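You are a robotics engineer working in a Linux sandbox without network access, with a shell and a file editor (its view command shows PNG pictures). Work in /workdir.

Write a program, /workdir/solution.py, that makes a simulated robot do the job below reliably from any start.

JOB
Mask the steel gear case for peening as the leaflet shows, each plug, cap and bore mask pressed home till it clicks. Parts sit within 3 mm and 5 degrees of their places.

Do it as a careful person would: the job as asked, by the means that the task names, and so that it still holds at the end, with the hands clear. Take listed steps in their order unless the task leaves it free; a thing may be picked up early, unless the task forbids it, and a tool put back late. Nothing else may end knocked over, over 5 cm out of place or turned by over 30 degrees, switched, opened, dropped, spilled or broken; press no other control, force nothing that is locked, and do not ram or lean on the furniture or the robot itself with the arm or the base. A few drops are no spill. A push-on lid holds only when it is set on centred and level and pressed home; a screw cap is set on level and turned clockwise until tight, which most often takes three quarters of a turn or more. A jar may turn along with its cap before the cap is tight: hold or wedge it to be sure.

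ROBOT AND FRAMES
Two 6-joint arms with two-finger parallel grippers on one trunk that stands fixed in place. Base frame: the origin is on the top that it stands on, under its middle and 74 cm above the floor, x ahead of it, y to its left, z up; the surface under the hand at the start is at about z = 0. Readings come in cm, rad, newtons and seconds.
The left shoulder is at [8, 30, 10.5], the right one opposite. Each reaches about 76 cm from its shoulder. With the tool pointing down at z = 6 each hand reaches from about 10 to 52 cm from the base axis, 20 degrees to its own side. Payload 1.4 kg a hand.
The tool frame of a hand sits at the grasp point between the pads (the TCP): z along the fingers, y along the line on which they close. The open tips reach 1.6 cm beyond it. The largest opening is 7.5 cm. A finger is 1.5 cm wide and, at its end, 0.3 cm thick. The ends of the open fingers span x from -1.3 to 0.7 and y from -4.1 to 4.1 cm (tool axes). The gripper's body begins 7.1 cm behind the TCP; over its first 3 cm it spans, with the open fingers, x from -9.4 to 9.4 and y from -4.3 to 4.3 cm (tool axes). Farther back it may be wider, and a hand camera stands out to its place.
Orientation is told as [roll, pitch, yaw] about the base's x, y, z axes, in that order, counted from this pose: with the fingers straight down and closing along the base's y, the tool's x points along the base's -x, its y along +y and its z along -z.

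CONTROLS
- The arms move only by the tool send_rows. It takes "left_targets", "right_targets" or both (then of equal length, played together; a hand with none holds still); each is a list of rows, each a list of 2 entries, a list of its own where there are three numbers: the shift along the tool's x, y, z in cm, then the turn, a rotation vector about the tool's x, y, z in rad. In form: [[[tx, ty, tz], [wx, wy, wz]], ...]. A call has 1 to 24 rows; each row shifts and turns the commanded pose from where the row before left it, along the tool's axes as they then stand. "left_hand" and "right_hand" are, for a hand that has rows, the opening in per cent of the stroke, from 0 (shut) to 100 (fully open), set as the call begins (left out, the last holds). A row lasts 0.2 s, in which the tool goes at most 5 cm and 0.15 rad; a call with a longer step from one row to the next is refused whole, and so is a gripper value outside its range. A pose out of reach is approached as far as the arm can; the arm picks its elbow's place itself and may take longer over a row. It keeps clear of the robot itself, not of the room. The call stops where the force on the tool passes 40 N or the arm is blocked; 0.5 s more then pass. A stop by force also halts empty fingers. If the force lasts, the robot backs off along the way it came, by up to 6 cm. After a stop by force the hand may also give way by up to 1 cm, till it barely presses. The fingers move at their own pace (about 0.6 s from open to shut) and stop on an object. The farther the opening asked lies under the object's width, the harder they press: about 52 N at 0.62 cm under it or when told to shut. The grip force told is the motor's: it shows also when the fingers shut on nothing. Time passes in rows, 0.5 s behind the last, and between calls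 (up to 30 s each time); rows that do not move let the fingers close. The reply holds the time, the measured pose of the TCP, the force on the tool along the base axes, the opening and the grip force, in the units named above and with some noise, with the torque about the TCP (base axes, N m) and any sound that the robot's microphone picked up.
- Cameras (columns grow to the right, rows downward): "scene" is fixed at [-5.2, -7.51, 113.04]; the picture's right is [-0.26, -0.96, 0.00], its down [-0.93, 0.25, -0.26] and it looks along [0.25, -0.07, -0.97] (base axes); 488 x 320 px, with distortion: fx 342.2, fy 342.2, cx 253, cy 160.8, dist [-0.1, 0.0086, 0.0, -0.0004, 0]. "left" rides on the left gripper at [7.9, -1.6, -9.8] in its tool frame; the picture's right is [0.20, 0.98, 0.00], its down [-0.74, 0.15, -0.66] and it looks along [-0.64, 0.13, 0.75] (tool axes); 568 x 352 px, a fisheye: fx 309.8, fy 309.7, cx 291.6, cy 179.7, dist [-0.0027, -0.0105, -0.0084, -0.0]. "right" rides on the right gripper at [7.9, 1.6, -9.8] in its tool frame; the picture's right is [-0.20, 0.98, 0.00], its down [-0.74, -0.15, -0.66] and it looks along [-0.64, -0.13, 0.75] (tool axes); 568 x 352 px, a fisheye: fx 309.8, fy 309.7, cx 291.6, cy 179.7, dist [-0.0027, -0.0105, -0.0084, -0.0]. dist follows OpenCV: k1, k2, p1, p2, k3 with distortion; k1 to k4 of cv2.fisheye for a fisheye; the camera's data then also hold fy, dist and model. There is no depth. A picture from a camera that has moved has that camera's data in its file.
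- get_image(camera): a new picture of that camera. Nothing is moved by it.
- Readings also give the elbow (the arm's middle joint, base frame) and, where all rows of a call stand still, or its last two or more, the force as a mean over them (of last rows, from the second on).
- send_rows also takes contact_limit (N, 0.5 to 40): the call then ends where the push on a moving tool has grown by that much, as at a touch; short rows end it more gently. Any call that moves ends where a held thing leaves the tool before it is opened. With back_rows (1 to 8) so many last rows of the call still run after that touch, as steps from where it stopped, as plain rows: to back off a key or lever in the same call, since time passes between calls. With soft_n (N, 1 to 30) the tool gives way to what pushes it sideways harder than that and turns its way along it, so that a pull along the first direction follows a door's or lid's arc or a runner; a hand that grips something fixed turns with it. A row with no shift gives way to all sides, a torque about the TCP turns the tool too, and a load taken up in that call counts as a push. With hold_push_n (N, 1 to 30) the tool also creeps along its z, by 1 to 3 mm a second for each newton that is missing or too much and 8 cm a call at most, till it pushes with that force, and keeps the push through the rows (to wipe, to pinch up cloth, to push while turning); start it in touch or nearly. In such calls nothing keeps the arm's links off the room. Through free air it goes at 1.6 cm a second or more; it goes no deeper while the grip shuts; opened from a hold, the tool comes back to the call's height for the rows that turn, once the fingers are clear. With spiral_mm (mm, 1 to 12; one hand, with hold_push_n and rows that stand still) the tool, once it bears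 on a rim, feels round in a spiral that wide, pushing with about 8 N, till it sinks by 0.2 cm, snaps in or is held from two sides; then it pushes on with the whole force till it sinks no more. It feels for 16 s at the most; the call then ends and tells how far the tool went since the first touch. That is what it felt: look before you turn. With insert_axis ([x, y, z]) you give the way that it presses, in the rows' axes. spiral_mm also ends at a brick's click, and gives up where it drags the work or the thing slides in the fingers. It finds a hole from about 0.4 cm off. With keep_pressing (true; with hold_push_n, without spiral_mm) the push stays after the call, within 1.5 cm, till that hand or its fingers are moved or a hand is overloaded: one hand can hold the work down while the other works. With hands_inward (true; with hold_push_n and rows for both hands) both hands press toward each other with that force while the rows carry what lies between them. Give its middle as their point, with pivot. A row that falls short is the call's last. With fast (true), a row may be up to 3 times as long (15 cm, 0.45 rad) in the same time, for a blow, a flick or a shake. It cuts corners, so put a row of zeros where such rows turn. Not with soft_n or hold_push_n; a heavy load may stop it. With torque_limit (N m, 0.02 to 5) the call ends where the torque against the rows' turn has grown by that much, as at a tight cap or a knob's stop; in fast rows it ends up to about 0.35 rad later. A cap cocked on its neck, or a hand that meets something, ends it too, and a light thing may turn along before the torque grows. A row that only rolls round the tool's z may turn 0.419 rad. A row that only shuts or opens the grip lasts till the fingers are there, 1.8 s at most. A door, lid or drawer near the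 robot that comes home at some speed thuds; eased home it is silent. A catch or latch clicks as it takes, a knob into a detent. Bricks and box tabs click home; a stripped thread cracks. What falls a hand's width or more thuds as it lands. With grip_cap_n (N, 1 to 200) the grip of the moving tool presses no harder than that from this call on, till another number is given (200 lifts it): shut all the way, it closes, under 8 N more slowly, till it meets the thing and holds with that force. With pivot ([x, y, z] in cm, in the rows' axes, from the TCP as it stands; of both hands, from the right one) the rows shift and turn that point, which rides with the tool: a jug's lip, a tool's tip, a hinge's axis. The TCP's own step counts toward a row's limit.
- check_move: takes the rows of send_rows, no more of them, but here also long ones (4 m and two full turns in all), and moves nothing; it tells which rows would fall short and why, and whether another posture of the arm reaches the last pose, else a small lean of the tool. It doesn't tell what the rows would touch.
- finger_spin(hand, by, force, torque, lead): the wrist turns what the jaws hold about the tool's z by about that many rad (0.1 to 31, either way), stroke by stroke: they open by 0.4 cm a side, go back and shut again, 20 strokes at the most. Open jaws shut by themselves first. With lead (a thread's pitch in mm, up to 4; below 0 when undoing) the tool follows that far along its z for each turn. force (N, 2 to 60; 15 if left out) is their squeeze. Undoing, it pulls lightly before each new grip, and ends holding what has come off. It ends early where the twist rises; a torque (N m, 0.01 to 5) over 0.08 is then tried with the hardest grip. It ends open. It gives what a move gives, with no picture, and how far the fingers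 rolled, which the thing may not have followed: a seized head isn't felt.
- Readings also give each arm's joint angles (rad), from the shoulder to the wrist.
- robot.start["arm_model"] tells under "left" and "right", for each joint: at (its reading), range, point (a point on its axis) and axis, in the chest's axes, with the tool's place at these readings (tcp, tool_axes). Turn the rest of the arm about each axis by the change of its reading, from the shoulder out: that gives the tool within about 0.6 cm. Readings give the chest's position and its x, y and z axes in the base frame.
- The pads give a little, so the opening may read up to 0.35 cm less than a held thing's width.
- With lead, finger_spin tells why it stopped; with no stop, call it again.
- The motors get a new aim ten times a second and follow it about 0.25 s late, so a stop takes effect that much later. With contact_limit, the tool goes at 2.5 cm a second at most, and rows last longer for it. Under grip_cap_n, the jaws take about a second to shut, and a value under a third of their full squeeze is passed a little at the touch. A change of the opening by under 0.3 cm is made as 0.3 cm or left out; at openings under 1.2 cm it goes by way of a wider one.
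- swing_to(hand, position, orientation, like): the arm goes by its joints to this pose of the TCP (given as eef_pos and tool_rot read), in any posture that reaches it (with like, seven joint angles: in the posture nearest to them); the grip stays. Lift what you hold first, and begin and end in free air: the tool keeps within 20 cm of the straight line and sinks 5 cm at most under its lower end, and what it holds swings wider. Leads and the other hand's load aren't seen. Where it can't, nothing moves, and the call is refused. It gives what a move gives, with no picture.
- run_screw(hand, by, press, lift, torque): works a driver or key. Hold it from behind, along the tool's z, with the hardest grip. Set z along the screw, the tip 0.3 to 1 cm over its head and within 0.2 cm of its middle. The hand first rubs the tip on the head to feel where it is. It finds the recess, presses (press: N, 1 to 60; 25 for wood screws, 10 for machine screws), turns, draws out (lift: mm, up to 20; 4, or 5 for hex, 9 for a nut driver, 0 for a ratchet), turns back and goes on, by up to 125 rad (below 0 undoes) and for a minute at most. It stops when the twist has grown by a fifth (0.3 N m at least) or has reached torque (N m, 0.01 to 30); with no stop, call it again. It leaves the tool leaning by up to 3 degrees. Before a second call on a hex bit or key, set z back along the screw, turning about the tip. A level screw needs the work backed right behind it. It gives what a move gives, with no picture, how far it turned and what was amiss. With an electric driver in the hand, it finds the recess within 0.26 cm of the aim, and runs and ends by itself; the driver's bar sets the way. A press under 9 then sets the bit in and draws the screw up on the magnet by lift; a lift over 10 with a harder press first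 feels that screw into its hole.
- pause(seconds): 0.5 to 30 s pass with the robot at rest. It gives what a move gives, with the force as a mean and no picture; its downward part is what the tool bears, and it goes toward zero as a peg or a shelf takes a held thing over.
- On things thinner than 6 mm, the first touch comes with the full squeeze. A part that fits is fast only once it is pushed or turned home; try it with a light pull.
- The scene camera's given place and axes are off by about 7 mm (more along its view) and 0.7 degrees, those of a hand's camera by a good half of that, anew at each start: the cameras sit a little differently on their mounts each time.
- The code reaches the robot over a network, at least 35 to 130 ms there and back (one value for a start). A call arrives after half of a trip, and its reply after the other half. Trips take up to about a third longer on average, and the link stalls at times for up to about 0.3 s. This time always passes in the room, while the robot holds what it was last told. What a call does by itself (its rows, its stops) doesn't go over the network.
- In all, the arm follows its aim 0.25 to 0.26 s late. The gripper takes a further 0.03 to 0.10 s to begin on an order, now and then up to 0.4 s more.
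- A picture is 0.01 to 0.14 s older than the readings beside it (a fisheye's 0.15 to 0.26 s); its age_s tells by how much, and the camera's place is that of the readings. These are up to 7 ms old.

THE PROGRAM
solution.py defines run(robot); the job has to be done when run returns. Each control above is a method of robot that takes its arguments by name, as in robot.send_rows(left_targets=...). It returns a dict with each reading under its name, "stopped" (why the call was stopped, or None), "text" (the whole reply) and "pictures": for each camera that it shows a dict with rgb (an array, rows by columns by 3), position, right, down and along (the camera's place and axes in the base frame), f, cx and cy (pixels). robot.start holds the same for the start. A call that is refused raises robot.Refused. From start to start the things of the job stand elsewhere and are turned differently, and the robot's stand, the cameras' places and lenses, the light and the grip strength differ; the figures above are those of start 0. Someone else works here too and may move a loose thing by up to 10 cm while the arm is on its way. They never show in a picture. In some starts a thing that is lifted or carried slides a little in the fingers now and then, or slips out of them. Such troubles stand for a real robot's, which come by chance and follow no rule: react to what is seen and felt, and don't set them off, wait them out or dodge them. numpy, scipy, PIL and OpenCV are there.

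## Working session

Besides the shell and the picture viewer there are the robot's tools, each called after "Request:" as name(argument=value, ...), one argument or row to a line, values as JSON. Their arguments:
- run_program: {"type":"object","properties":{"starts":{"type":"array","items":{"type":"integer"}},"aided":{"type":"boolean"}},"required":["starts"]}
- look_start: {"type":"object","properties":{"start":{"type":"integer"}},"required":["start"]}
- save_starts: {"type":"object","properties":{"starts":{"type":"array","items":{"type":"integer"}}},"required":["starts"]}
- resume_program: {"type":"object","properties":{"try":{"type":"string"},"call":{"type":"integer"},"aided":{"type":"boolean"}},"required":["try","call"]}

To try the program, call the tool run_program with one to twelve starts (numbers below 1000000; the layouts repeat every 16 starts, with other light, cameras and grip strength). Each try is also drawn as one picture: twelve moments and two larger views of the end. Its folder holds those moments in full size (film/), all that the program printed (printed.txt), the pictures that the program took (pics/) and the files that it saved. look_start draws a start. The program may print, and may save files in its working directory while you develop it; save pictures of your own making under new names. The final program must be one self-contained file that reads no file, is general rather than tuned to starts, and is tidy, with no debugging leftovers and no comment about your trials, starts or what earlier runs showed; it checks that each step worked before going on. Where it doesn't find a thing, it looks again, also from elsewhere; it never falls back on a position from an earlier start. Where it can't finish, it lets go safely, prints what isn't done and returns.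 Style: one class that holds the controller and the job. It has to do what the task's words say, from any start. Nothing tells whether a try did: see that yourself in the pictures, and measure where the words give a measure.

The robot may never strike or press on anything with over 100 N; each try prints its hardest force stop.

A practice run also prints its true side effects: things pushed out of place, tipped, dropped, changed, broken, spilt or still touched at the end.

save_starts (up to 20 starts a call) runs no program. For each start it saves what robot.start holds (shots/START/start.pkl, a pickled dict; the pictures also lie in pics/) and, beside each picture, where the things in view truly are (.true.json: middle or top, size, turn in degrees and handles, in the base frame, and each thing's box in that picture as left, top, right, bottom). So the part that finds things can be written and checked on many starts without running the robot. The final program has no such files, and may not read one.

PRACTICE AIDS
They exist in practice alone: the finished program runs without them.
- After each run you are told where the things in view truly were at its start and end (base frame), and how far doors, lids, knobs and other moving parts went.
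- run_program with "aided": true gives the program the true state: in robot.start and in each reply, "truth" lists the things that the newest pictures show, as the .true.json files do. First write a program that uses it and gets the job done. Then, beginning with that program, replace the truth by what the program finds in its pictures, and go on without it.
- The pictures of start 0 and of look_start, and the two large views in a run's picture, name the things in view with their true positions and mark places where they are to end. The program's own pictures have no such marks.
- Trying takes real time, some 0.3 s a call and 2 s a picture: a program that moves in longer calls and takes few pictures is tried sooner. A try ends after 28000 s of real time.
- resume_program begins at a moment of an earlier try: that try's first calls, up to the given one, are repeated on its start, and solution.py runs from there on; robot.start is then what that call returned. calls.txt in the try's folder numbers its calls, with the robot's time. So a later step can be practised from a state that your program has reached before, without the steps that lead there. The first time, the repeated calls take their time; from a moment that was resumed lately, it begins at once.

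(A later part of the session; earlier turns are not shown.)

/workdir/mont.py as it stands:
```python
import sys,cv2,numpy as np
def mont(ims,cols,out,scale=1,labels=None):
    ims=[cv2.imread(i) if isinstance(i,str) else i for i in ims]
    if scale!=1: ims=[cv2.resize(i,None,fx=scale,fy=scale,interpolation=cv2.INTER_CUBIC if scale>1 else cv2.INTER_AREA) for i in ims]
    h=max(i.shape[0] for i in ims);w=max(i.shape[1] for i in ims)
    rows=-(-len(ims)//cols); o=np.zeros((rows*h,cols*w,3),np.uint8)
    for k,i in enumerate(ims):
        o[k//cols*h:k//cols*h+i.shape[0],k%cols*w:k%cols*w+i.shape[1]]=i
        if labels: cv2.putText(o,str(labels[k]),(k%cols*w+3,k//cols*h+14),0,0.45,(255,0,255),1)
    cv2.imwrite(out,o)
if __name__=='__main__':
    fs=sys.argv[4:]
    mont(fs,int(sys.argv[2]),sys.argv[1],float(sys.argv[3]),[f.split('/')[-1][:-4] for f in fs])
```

View /workdir/runs/024_start82/film.png

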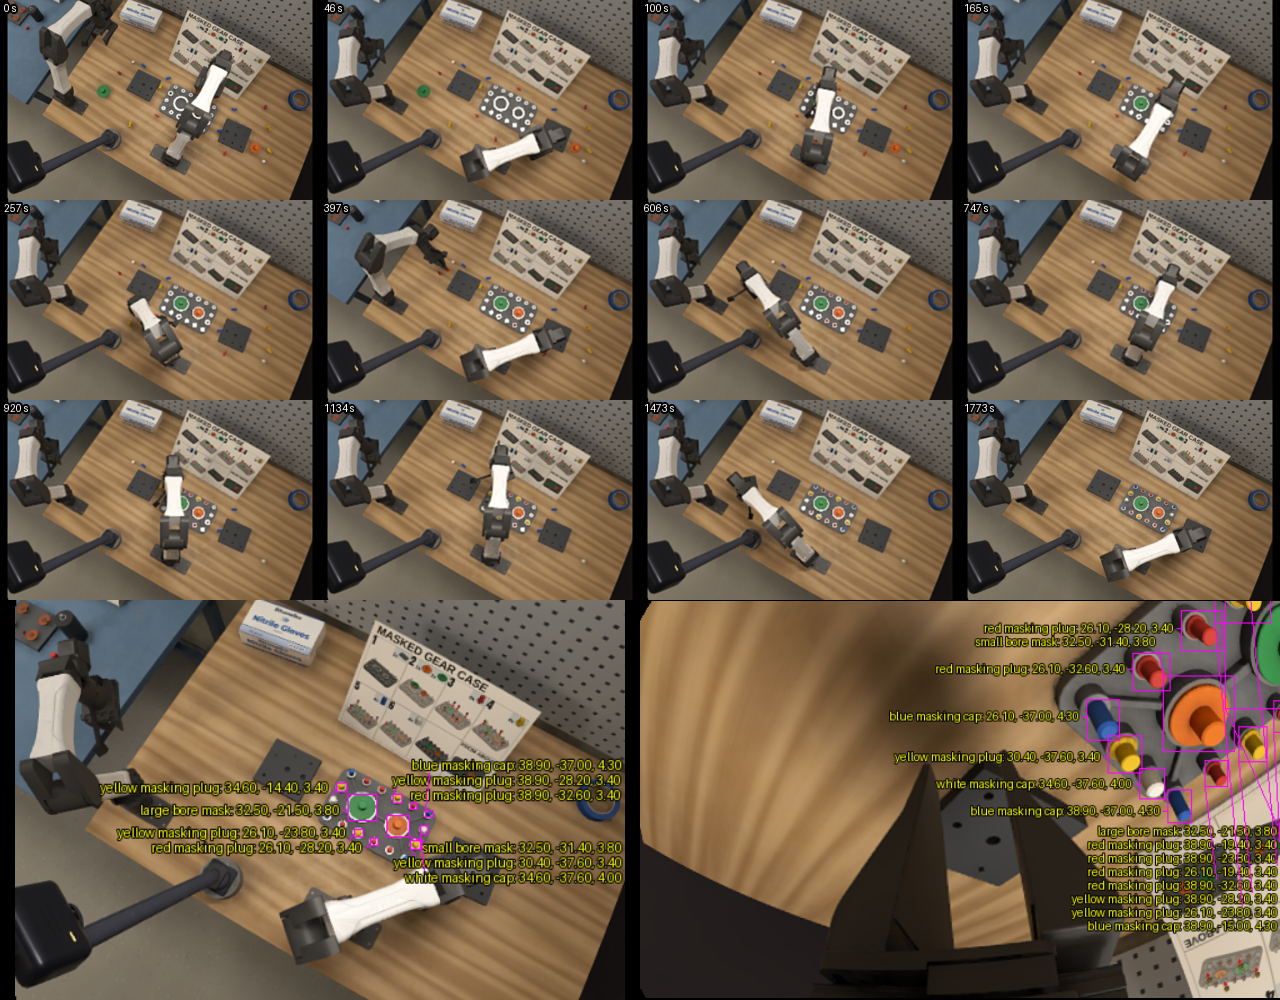

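```bash
cd /workdir; ls runs/024_start82/pics | tail -12; ls runs/024_start82/pics | wc -l; tail -30 runs/024_start82/printed.txt; python3 -c "
import cv2
for f in ['film.png','film/11_1773s.png']: print(cv2.imread('runs/024_start82/'+f).shape)"
```

```text
942_right.json
942_right.png
949_right.json
949_right.png
971_left.json
971_left.png
980_left.json
980_left.png
988_right.json
988_right.png
998_right.json
998_right.png
370
Trouble: the fingers do not get down to a red plug.
Trouble: the fingers do not get down to a yellow plug.
Trouble: lost sight of a yellow plug.
Trouble: the fingers do not get down to a yellow plug.
The case is masked.
(1000, 1280, 3)
(400, 640, 3)
```

```bash
cd /workdir; for s in 81 82 84 86 88 89 94 95; do echo $s $(ls runs/024_start$s/pics/*.png | sed 's/.*\///' | sort -n | tail -6); done; tail -12 runs/024_start82/calls.txt | cut -c1-200; grep -n "def run\b\|def run(\|def work\|def inspect\|def final\|def check" solution.py
```

```text
81 1500_right.png 1506_right.png 1517_right.png 1524_right.png 1530_right.png 1538_right.png
82 1506_right.png 1519_right.png 1527_right.png 1533_right.png 1536_right.png 1544_right.png
84 1380_left.png 1386_left.png 1396_left.png 1402_left.png 1407_left.png 1415_left.png
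86 1445_right.png 1451_right.png 1472_right.png 1483_right.png 1488_right.png 1494_right.png
88 1508_right.png 1513_right.png 1518_right.png 1529_right.png 1536_right.png 1544_right.png
89 1450_right.png 1462_right.png 1468_right.png 1474_right.png 1479_right.png 1487_right.png
94 1551_right.png 1556_right.png 1562_right.png 1573_right.png 1580_right.png 1588_right.png
95 1383_right.png 1388_right.png 1393_right.png 1403_right.png 1409_right.png 1417_right.png
1467 1759.6 s pause
1468 1759.7 s get_image
1469 1763.2 s send_rows
1470 1764.6 s send_rows
1471 1766.2 s send_rows
1472 1767.1 s swing_to
1473 1768.1 s send_rows
1474 1769.3 s send_rows
1475 1770.4 s pause
1476 1770.5 s get_image
1477 1771.5 s swing_to
1478 1773.1 s swing_to
1969:    def run(self):
1984:def run(robot):
```

```bash
cd /workdir; tail -230 solution.py
```

```text
    # ------------------------------------------------------------ fitting a part

    def go_over_seat(self, hand):
        """Chooses a seat for the held part and takes it there, high enough to clear all that is on the case."""
        held = self.held[hand]
        seats, tools, room = self.seat_poses(hand, held.kind, held.grip)
        shown = self.shows(hand, shifted(tools, UP * 2), carry(self.case, case_edges()[0][::12]))[0].mean(1)
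        others = self.seat_poses(OTHER[hand], held.kind, held.grip)[2].reshape(-1, len(HEADINGS)).max(1)
        score = (2 * np.minimum(room, 0.25) + np.minimum(shown, 0.5) - 0.3 * (others > 0.15).repeat(len(HEADINGS))
                 + 2 * self.chance(len(tools), held.tries - 1)
                 - 5 * (room < 0.03) - 5 * (self.clearance(self.heights(), tools, hand_points(3)[-50:]) < 0.5))
        best = score.argmax()
        self.travel(hand, shifted(tools[best], UP * (6.5 - carry(tools[best], [held.grip[:3, 3]])[0, 2])))
        return seats[best]

    def see_mouth(self, hand, seat, learn=False):
        """Finds the case and the held part in one picture; returns the part's pose as it first meets its seat."""
        view = self.look(hand)
        fit = self.see_case(view)
        if not fit:
            self.back_off()
            moved = self.find_case()[1]
            if moved is not None:
                self.move_case(moved @ self.case)
            raise RuntimeError("the case is not where it was")
        if np.linalg.norm((view.pose @ fit.seen - self.case)[:2, 3]) > 1.2:
            self.move_case(view.pose @ fit.seen)
        if learn:
            self.learn(view, fit)
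        self.see_held(view, hand)
        mouth = shifted(seat_place(view.pose @ fit.seen, seat), UP * way_in(SEATS[seat][0]))
        return pose(mouth[:3, 3], axes_from(mouth[:3, 2], (view.tool @ self.held[hand].grip)[:3, 0]))

    def foot(self, hand):
        """Where the held part's foot is, and how it moves with each joint."""
        tools = self.tool_at(hand, self.joints(hand) + 1e-3 * np.vstack([np.zeros(6), np.eye(6)]))
        feet = (tools @ self.held[hand].grip)[:, :3, 3]
        return feet[0], (feet[1:] - feet[0]).T / 1e-3

    def off_aim(self, hand, point):
        """The turns of the wrist after which the shoulder alone lowers the foot onto a point, and their way in cm."""
        foot, rates = self.foot(hand)
        turns = np.r_[0, 0, 0, np.linalg.solve(rates[:, [1, 3, 4]], point - foot)[1:], 0]
        return turns, np.linalg.norm(rates @ turns)

    def trim(self, hand, point):
        """Aims the foot by the wrist alone, as the other joints stick and have play."""
        wrist = PITCH + SWAY
        for _ in range(4):
            turns, way = self.off_aim(hand, point)
            if way < 0.04:
                return
            rise = np.minimum(np.arange(1, len(WOBBLE) + 1) / 3, 1)
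            self.jog(hand, wrist * (np.outer(rise, turns - self.slack[hand]) + np.outer(WOBBLE, JOINT_FRICTION)))
            self.slack[hand] = self.slack[hand] * (1 - wrist)

    def lower(self, hand, by):
        """Lowers or lifts the foot by the shoulder alone, which keeps it on one arc."""
        lead = SHOULDER * (np.sign(by) * JOINT_FRICTION - self.slack[hand])
        change = lead - SHOULDER * by / self.foot(hand)[1][2, 1]
        if not self.jog(hand, np.linspace(0, change, 4 + int(5 * abs(by)))[1:]):
            self.slack[hand] = self.slack[hand] + lead

    def line_up(self, hand, seat, mouth, aside):
        """Brings the held part upright and just over its seat, till a picture shows it there; returns the mouth."""
        for attempt in range(5):
            held, tool = self.held[hand], self.tool(hand)
            across = unit(tool[:3, 1] * [1, 1, 0])
            goal = shifted(mouth, aside[0] * np.cross(UP, across) + aside[1] * across)
            left, way = step_between(goal, tool @ held.grip), self.off_aim(hand, goal[:3, 3])[1]
            if abs(left[2] - HOVER) > 0.5 or np.linalg.norm(left[3:]) > 0.07 or way > 0.5:
                joints = self.joints_to(hand, goal @ np.linalg.inv(held.grip))
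                above = self.tool_at(hand, joints + SHOULDER * HOVER / self.foot(hand)[1][2, 1])
                if np.linalg.norm(left[:2]) > 1:
                    self.glide(hand, shifted(above, UP * max(left[2] - HOVER, 0)))
                self.glide(hand, above, pace=0.5)
            elif attempt and way < 0.055:
                break
            self.trim(hand, goal[:3, 3])
            mouth = self.see_mouth(hand, seat)
        return mouth

    def depth(self, hand, mouth):
        return mouth[2, 3] - self.foot(hand)[0][2]

    def dip(self, hand, mouth):
        """Lowers the part with a light push, and rocks it if it stays on the rim; True if it seems to be in."""
        self.lower(hand, DIP - self.depth(hand, mouth))
        if self.depth(hand, mouth) < 0.2 + 0.45 * way_in(self.held[hand].kind):
            self.jog(hand, ROCKING)
        return self.depth(hand, mouth) > 0.5

    def press(self, hand):
        """Grips hard and pushes straight down, harder and harder, till the part clicks."""
        self.squeeze(hand, FULL_GRIP)
        if self.squash(hand) < 0.75:
            return  # A cap that gives so much is not on its pin.
        down = -UP @ self.tool(hand)[:3, :3]
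        pushes = [dict(hold_push_n=force, insert_axis=down.tolist(), **{hand + "_targets": [STILL] * rows})
                  for force, rows in ((20, 5), (30, 5), (30, 10))]
        pushes += [{hand + "_targets": [[(0.25 * down).tolist(), STILL[1]]] * 2}] * 4
        for push in pushes:
            if self.clicked or self.call("send_rows", **push)["stopped"]:
                break

    def press_home(self, hand, mouth):
        """Presses the part. If it is well in but does not click, lets it find its own line there and presses again."""
        self.press(hand)
        off = self.foot(hand)[0] - mouth[:3, 3]
        if (not self.clicked and self.squash(hand) >= 0.75 and np.linalg.norm(off[:2]) < 0.45
                and -off[2] > 0.65 * way_in(self.held[hand].kind)):
            self.ease(hand)
            self.set_gap(hand, self.gap(hand) + 0.6)
            if not self.clicked:
                self.squeeze(hand, LIGHT_GRIP)
                self.press(hand)

    def feel_grip(self, hand, seat):
        """With the foot on the rim of its seat, the rim's height tells how far from the camera the part is held."""
        held, view = self.held[hand], self.look(hand)
        fit = self.see_case(view)
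        if fit:
            self.see_held(view, hand)
            rim = seat_place(view.pose @ fit.seen, seat)[2, 3] + way_in(held.kind) - 0.05
            place = view.tool @ held.grip
            place = slid(view, place, place[:3, 3], np.clip(rim - place[2, 3], -0.5, 0.5))
            held.grip = held.taken = np.linalg.inv(view.tool) @ place

    def seated(self, hand, seat):
        """Whether a part shows on this seat, from where the hand is or else from another side."""
        kind, place = SEATS[seat][0], seat_place(self.case, seat)
        for again in (False, True):
            tool = self.aim_at(hand, middle(place, kind), 19, 0) if again else None
            if tool is not None:
                self.travel(hand, tool)
            fit = track_part(self.look(hand), kind, place, (0.4, 0.15, 0.03), 10)
            if fit and fit.share > 0.45:
                return True
        return False

    def fit(self, hand):
        """Takes the held part to an open seat and presses it home."""
        kind, seat = self.held[hand].kind, self.go_over_seat(hand)
        mouth, self.clicked, presses = self.see_mouth(hand, seat, learn=True), False, 0
        for aside in SEARCH:
            mouth = self.line_up(hand, seat, mouth, aside)
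            entered = self.dip(hand, mouth)
            if entered and not self.clicked:
                self.press_home(hand, mouth)
                presses += 1
            if not self.clicked and (not entered or self.squash(hand) < 0.75):
                self.feel_grip(hand, seat)
            self.ease(hand)
            if not self.clicked:
                self.lower(hand, -HOVER - self.depth(hand, mouth))
            if self.clicked:
                break
            self.squeeze(hand, LIGHT_GRIP)
            if presses == 3:
                break
        if not self.clicked:
            raise RuntimeError(f"the {NAMES[kind]} does not go into its seat")
        self.filled.add(seat)
        self.release(hand)
        self.withdraw(hand, shifted(self.tool(hand), UP * STANDOFF))
        if not self.seated(hand, seat):
            self.unseat(seat)
            raise RuntimeError(f"the {NAMES[kind]} did not stay in its seat")

    # ------------------------------------------------------------ the job

    def missing(self):
        return [kind for kind in ORDER for _ in self.open_seats(kind)]

    def advance(self):
        """Takes the next step: fits, passes on or puts down the part that a hand holds, or else picks one up."""
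        for hand, held in self.held.items():
            if held:
                held.tries += 1
                steps = {"fit": self.fit, "pass": self.pass_on, "move": self.put_down}
                return steps[held.use if held.tries <= 2 else "move"](hand)
        return self.fetch(self.missing()[0])

    def back_off(self):
        """Takes a hand that is close to the other one or to the work a little way off, an empty one first."""
        for hand in sorted(SIDE, key=lambda hand: self.held[hand] is not None):
            tool = self.tool(hand)
            if self.apart(hand, tool) < 5:
                self.withdraw(hand, backed(tool, STANDOFF))
            elif self.clearance(self.heights(), tool, self.load_points(hand)) < 2:
                self.withdraw(hand, shifted(backed(tool, 1), UP * 2.5))

    def attempt(self, step, *arguments, then_back_off=True):
        """Runs a step; if it does not work, says why, backs off and returns False."""
        try:
            step(*arguments)
            return True
        except (RuntimeError, ValueError, self.robot.Refused) as trouble:
            if str(trouble) != self.last_trouble:
                print(f"Trouble: {trouble}.")
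            self.last_trouble = str(trouble)
        if then_back_off:
            self.attempt(self.back_off, then_back_off=False)
        return False

    def prepare(self):
        """Learns where the case and the parts are, and how far the arms are from their readings."""
        views = self.calibrate()
        if self.find_case()[1] is not None:
            raise RuntimeError("the case has moved")
        self.sweep(views)

    def run(self):
        ready = any(self.attempt(self.prepare) for _ in range(3))
        most = 0
        while ready and self.missing() and self.stuck < 40:
            self.attempt(self.advance)
            self.stuck = 0 if len(self.filled) > most else self.stuck + 1
            most = max(most, len(self.filled))
        for hand, _ in product(SIDE, range(2)):
            if self.held[hand]:
                self.attempt(self.put_down, hand)
            self.attempt(self.park, hand)
        missing = ", ".join(NAMES[kind] for kind in self.missing())
        print(f"Not fitted: {missing}." if missing else "The case is masked.")


def run(robot):
    Masker(robot).run()
```

```bash
cd /workdir; cat > t60.py <<'E'
import sys,glob,cv2,numpy as np
from mont import mont
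run=sys.argv[1]; ims=[];lab=[]
for s in sys.argv[2:]:
    fs=sorted(glob.glob(f'runs/{run}_start{s}/pics/*.png'),key=lambda f:int(f.split('/')[-1].split('_')[0]))
    for f in (fs[-3],fs[-1]):
        ims.append(cv2.imread(f));lab.append(s+' '+f.split('/')[-1])
mont(ims,2,'tmp/w.png',1.2,lab)
E
python3 t60.py 024 81 82 84 86; cp tmp/w.png tmp/w1.png; python3 t60.py 024 88 89 94 95; cp tmp/w.png tmp/w2.png
```

```text
(no output)
```

View /workdir/tmp/w1.png

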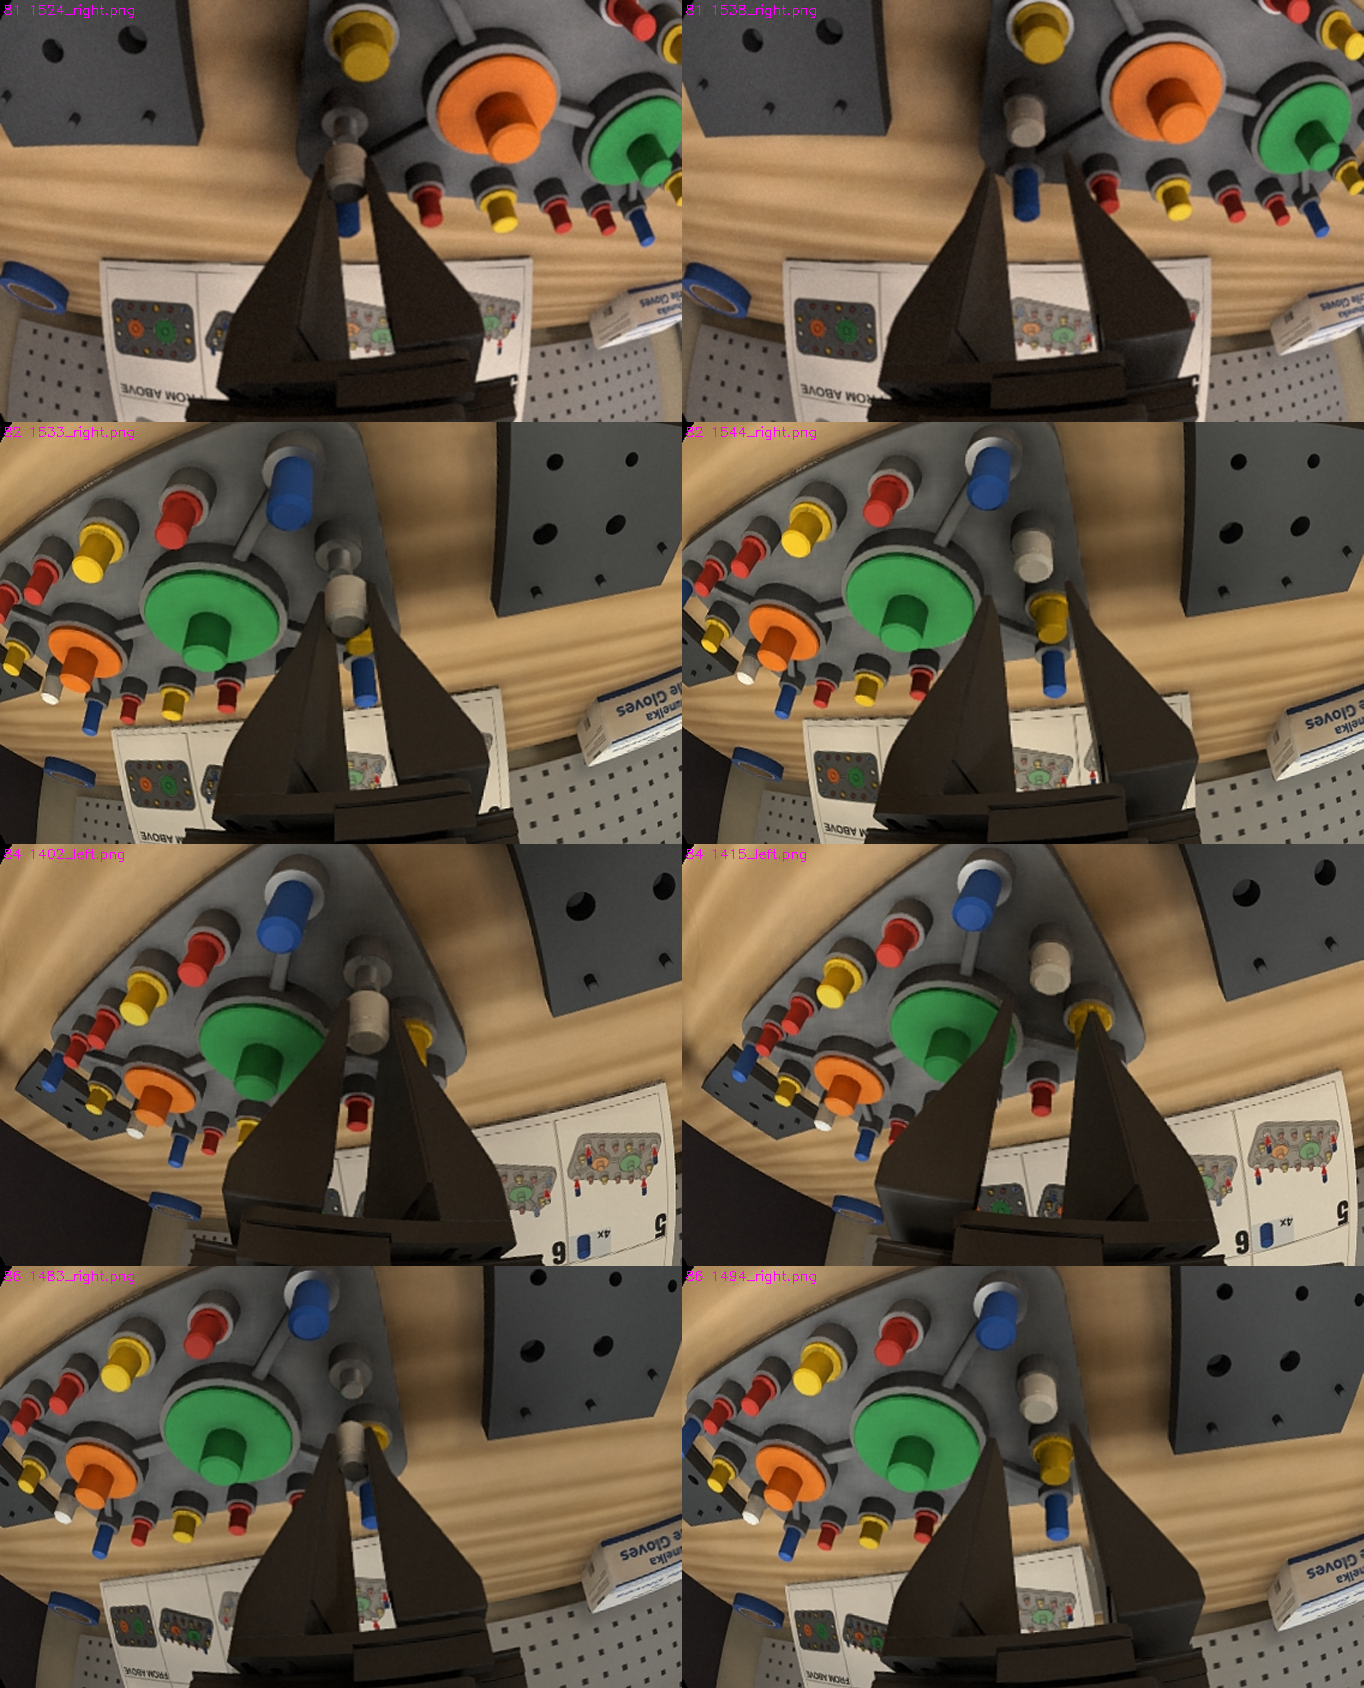

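View /workdir/tmp/w2.png

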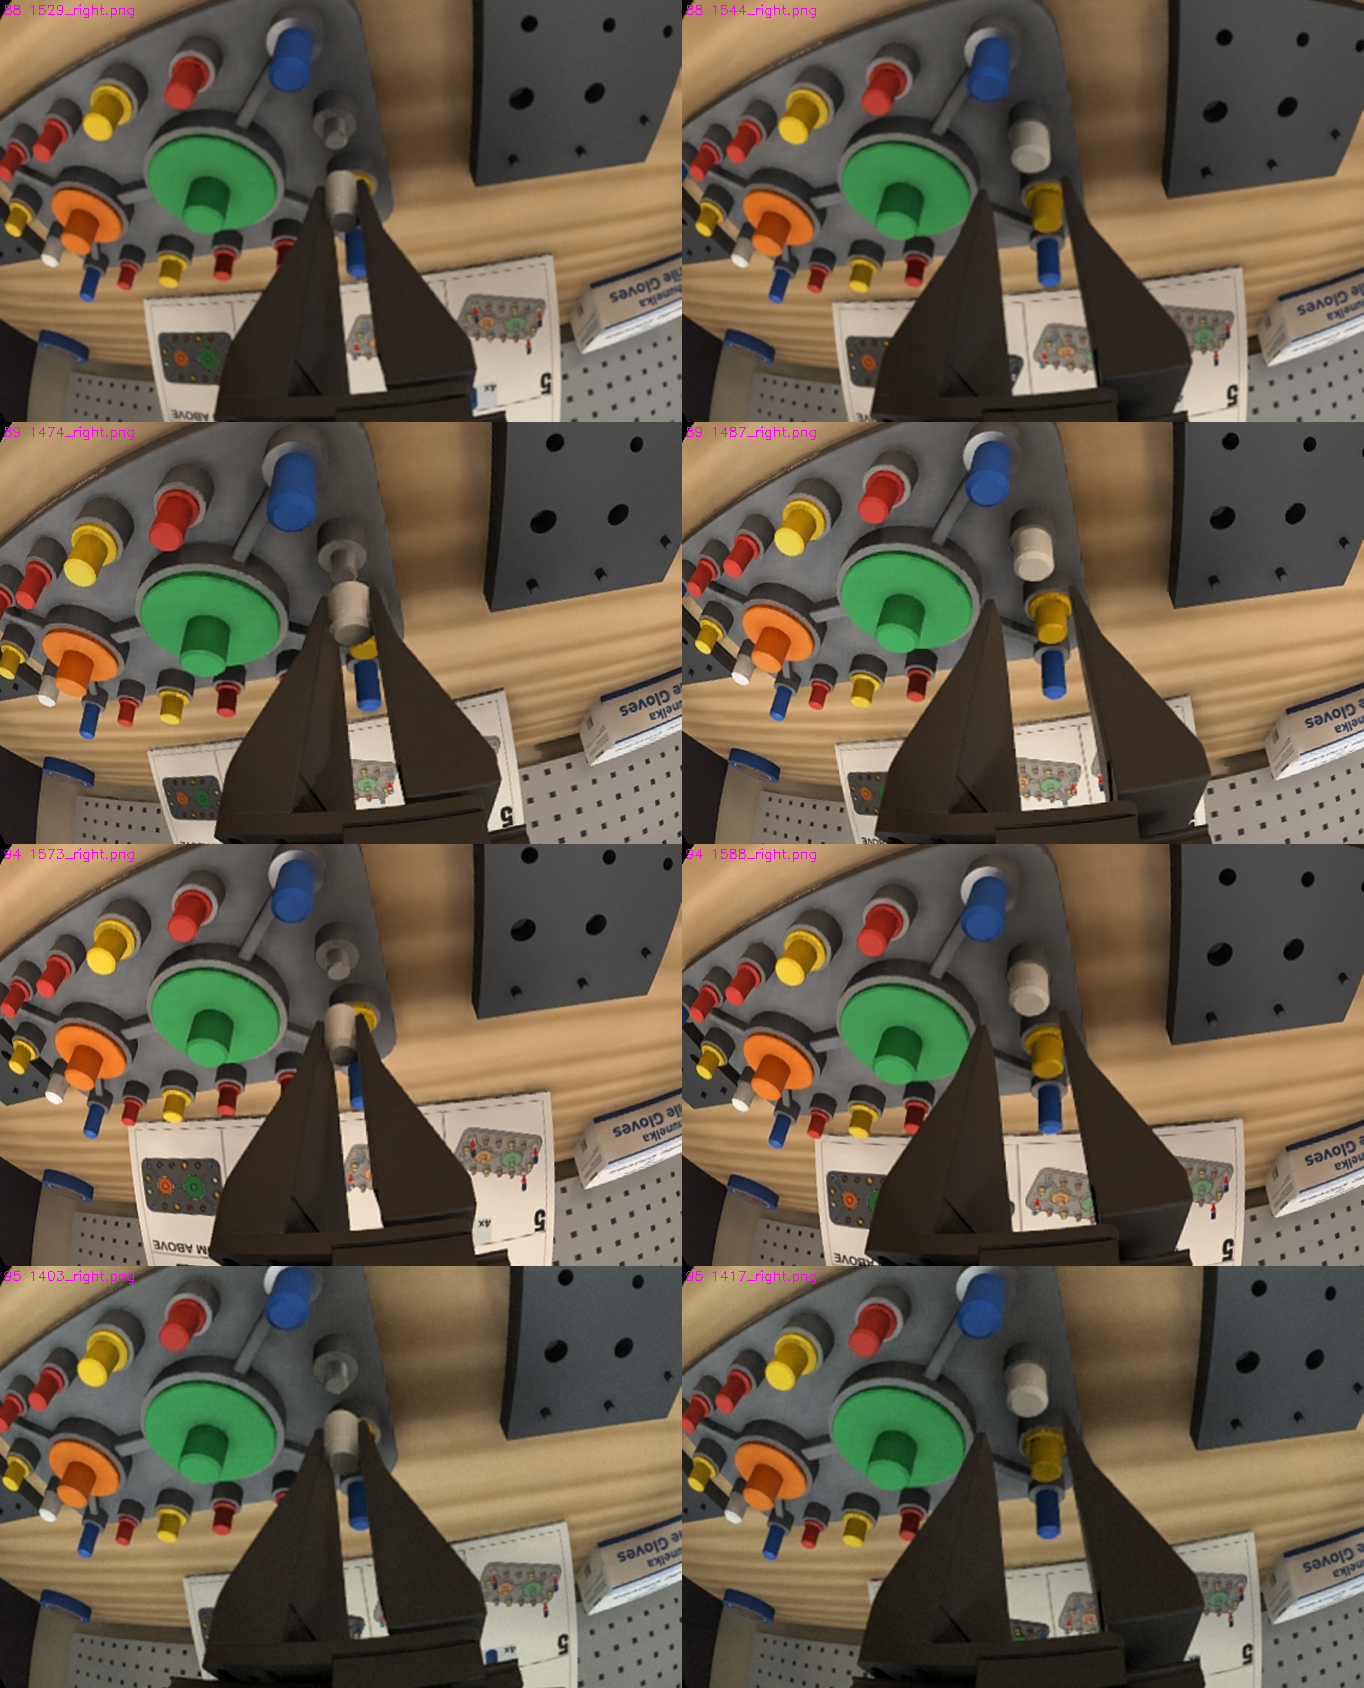

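```bash
cd /workdir; python3 - <<'E'
import glob,cv2
from mont import mont
fs=sorted(glob.glob('runs/024_start81/pics/*.png'),key=lambda f:int(f.split('/')[-1].split('_')[0]))
sel=fs[-20:-4]
mont(sel,4,'tmp/w.png',0.62,[f.split('/')[-1] for f in sel])
E
```

```text
(no output)
```

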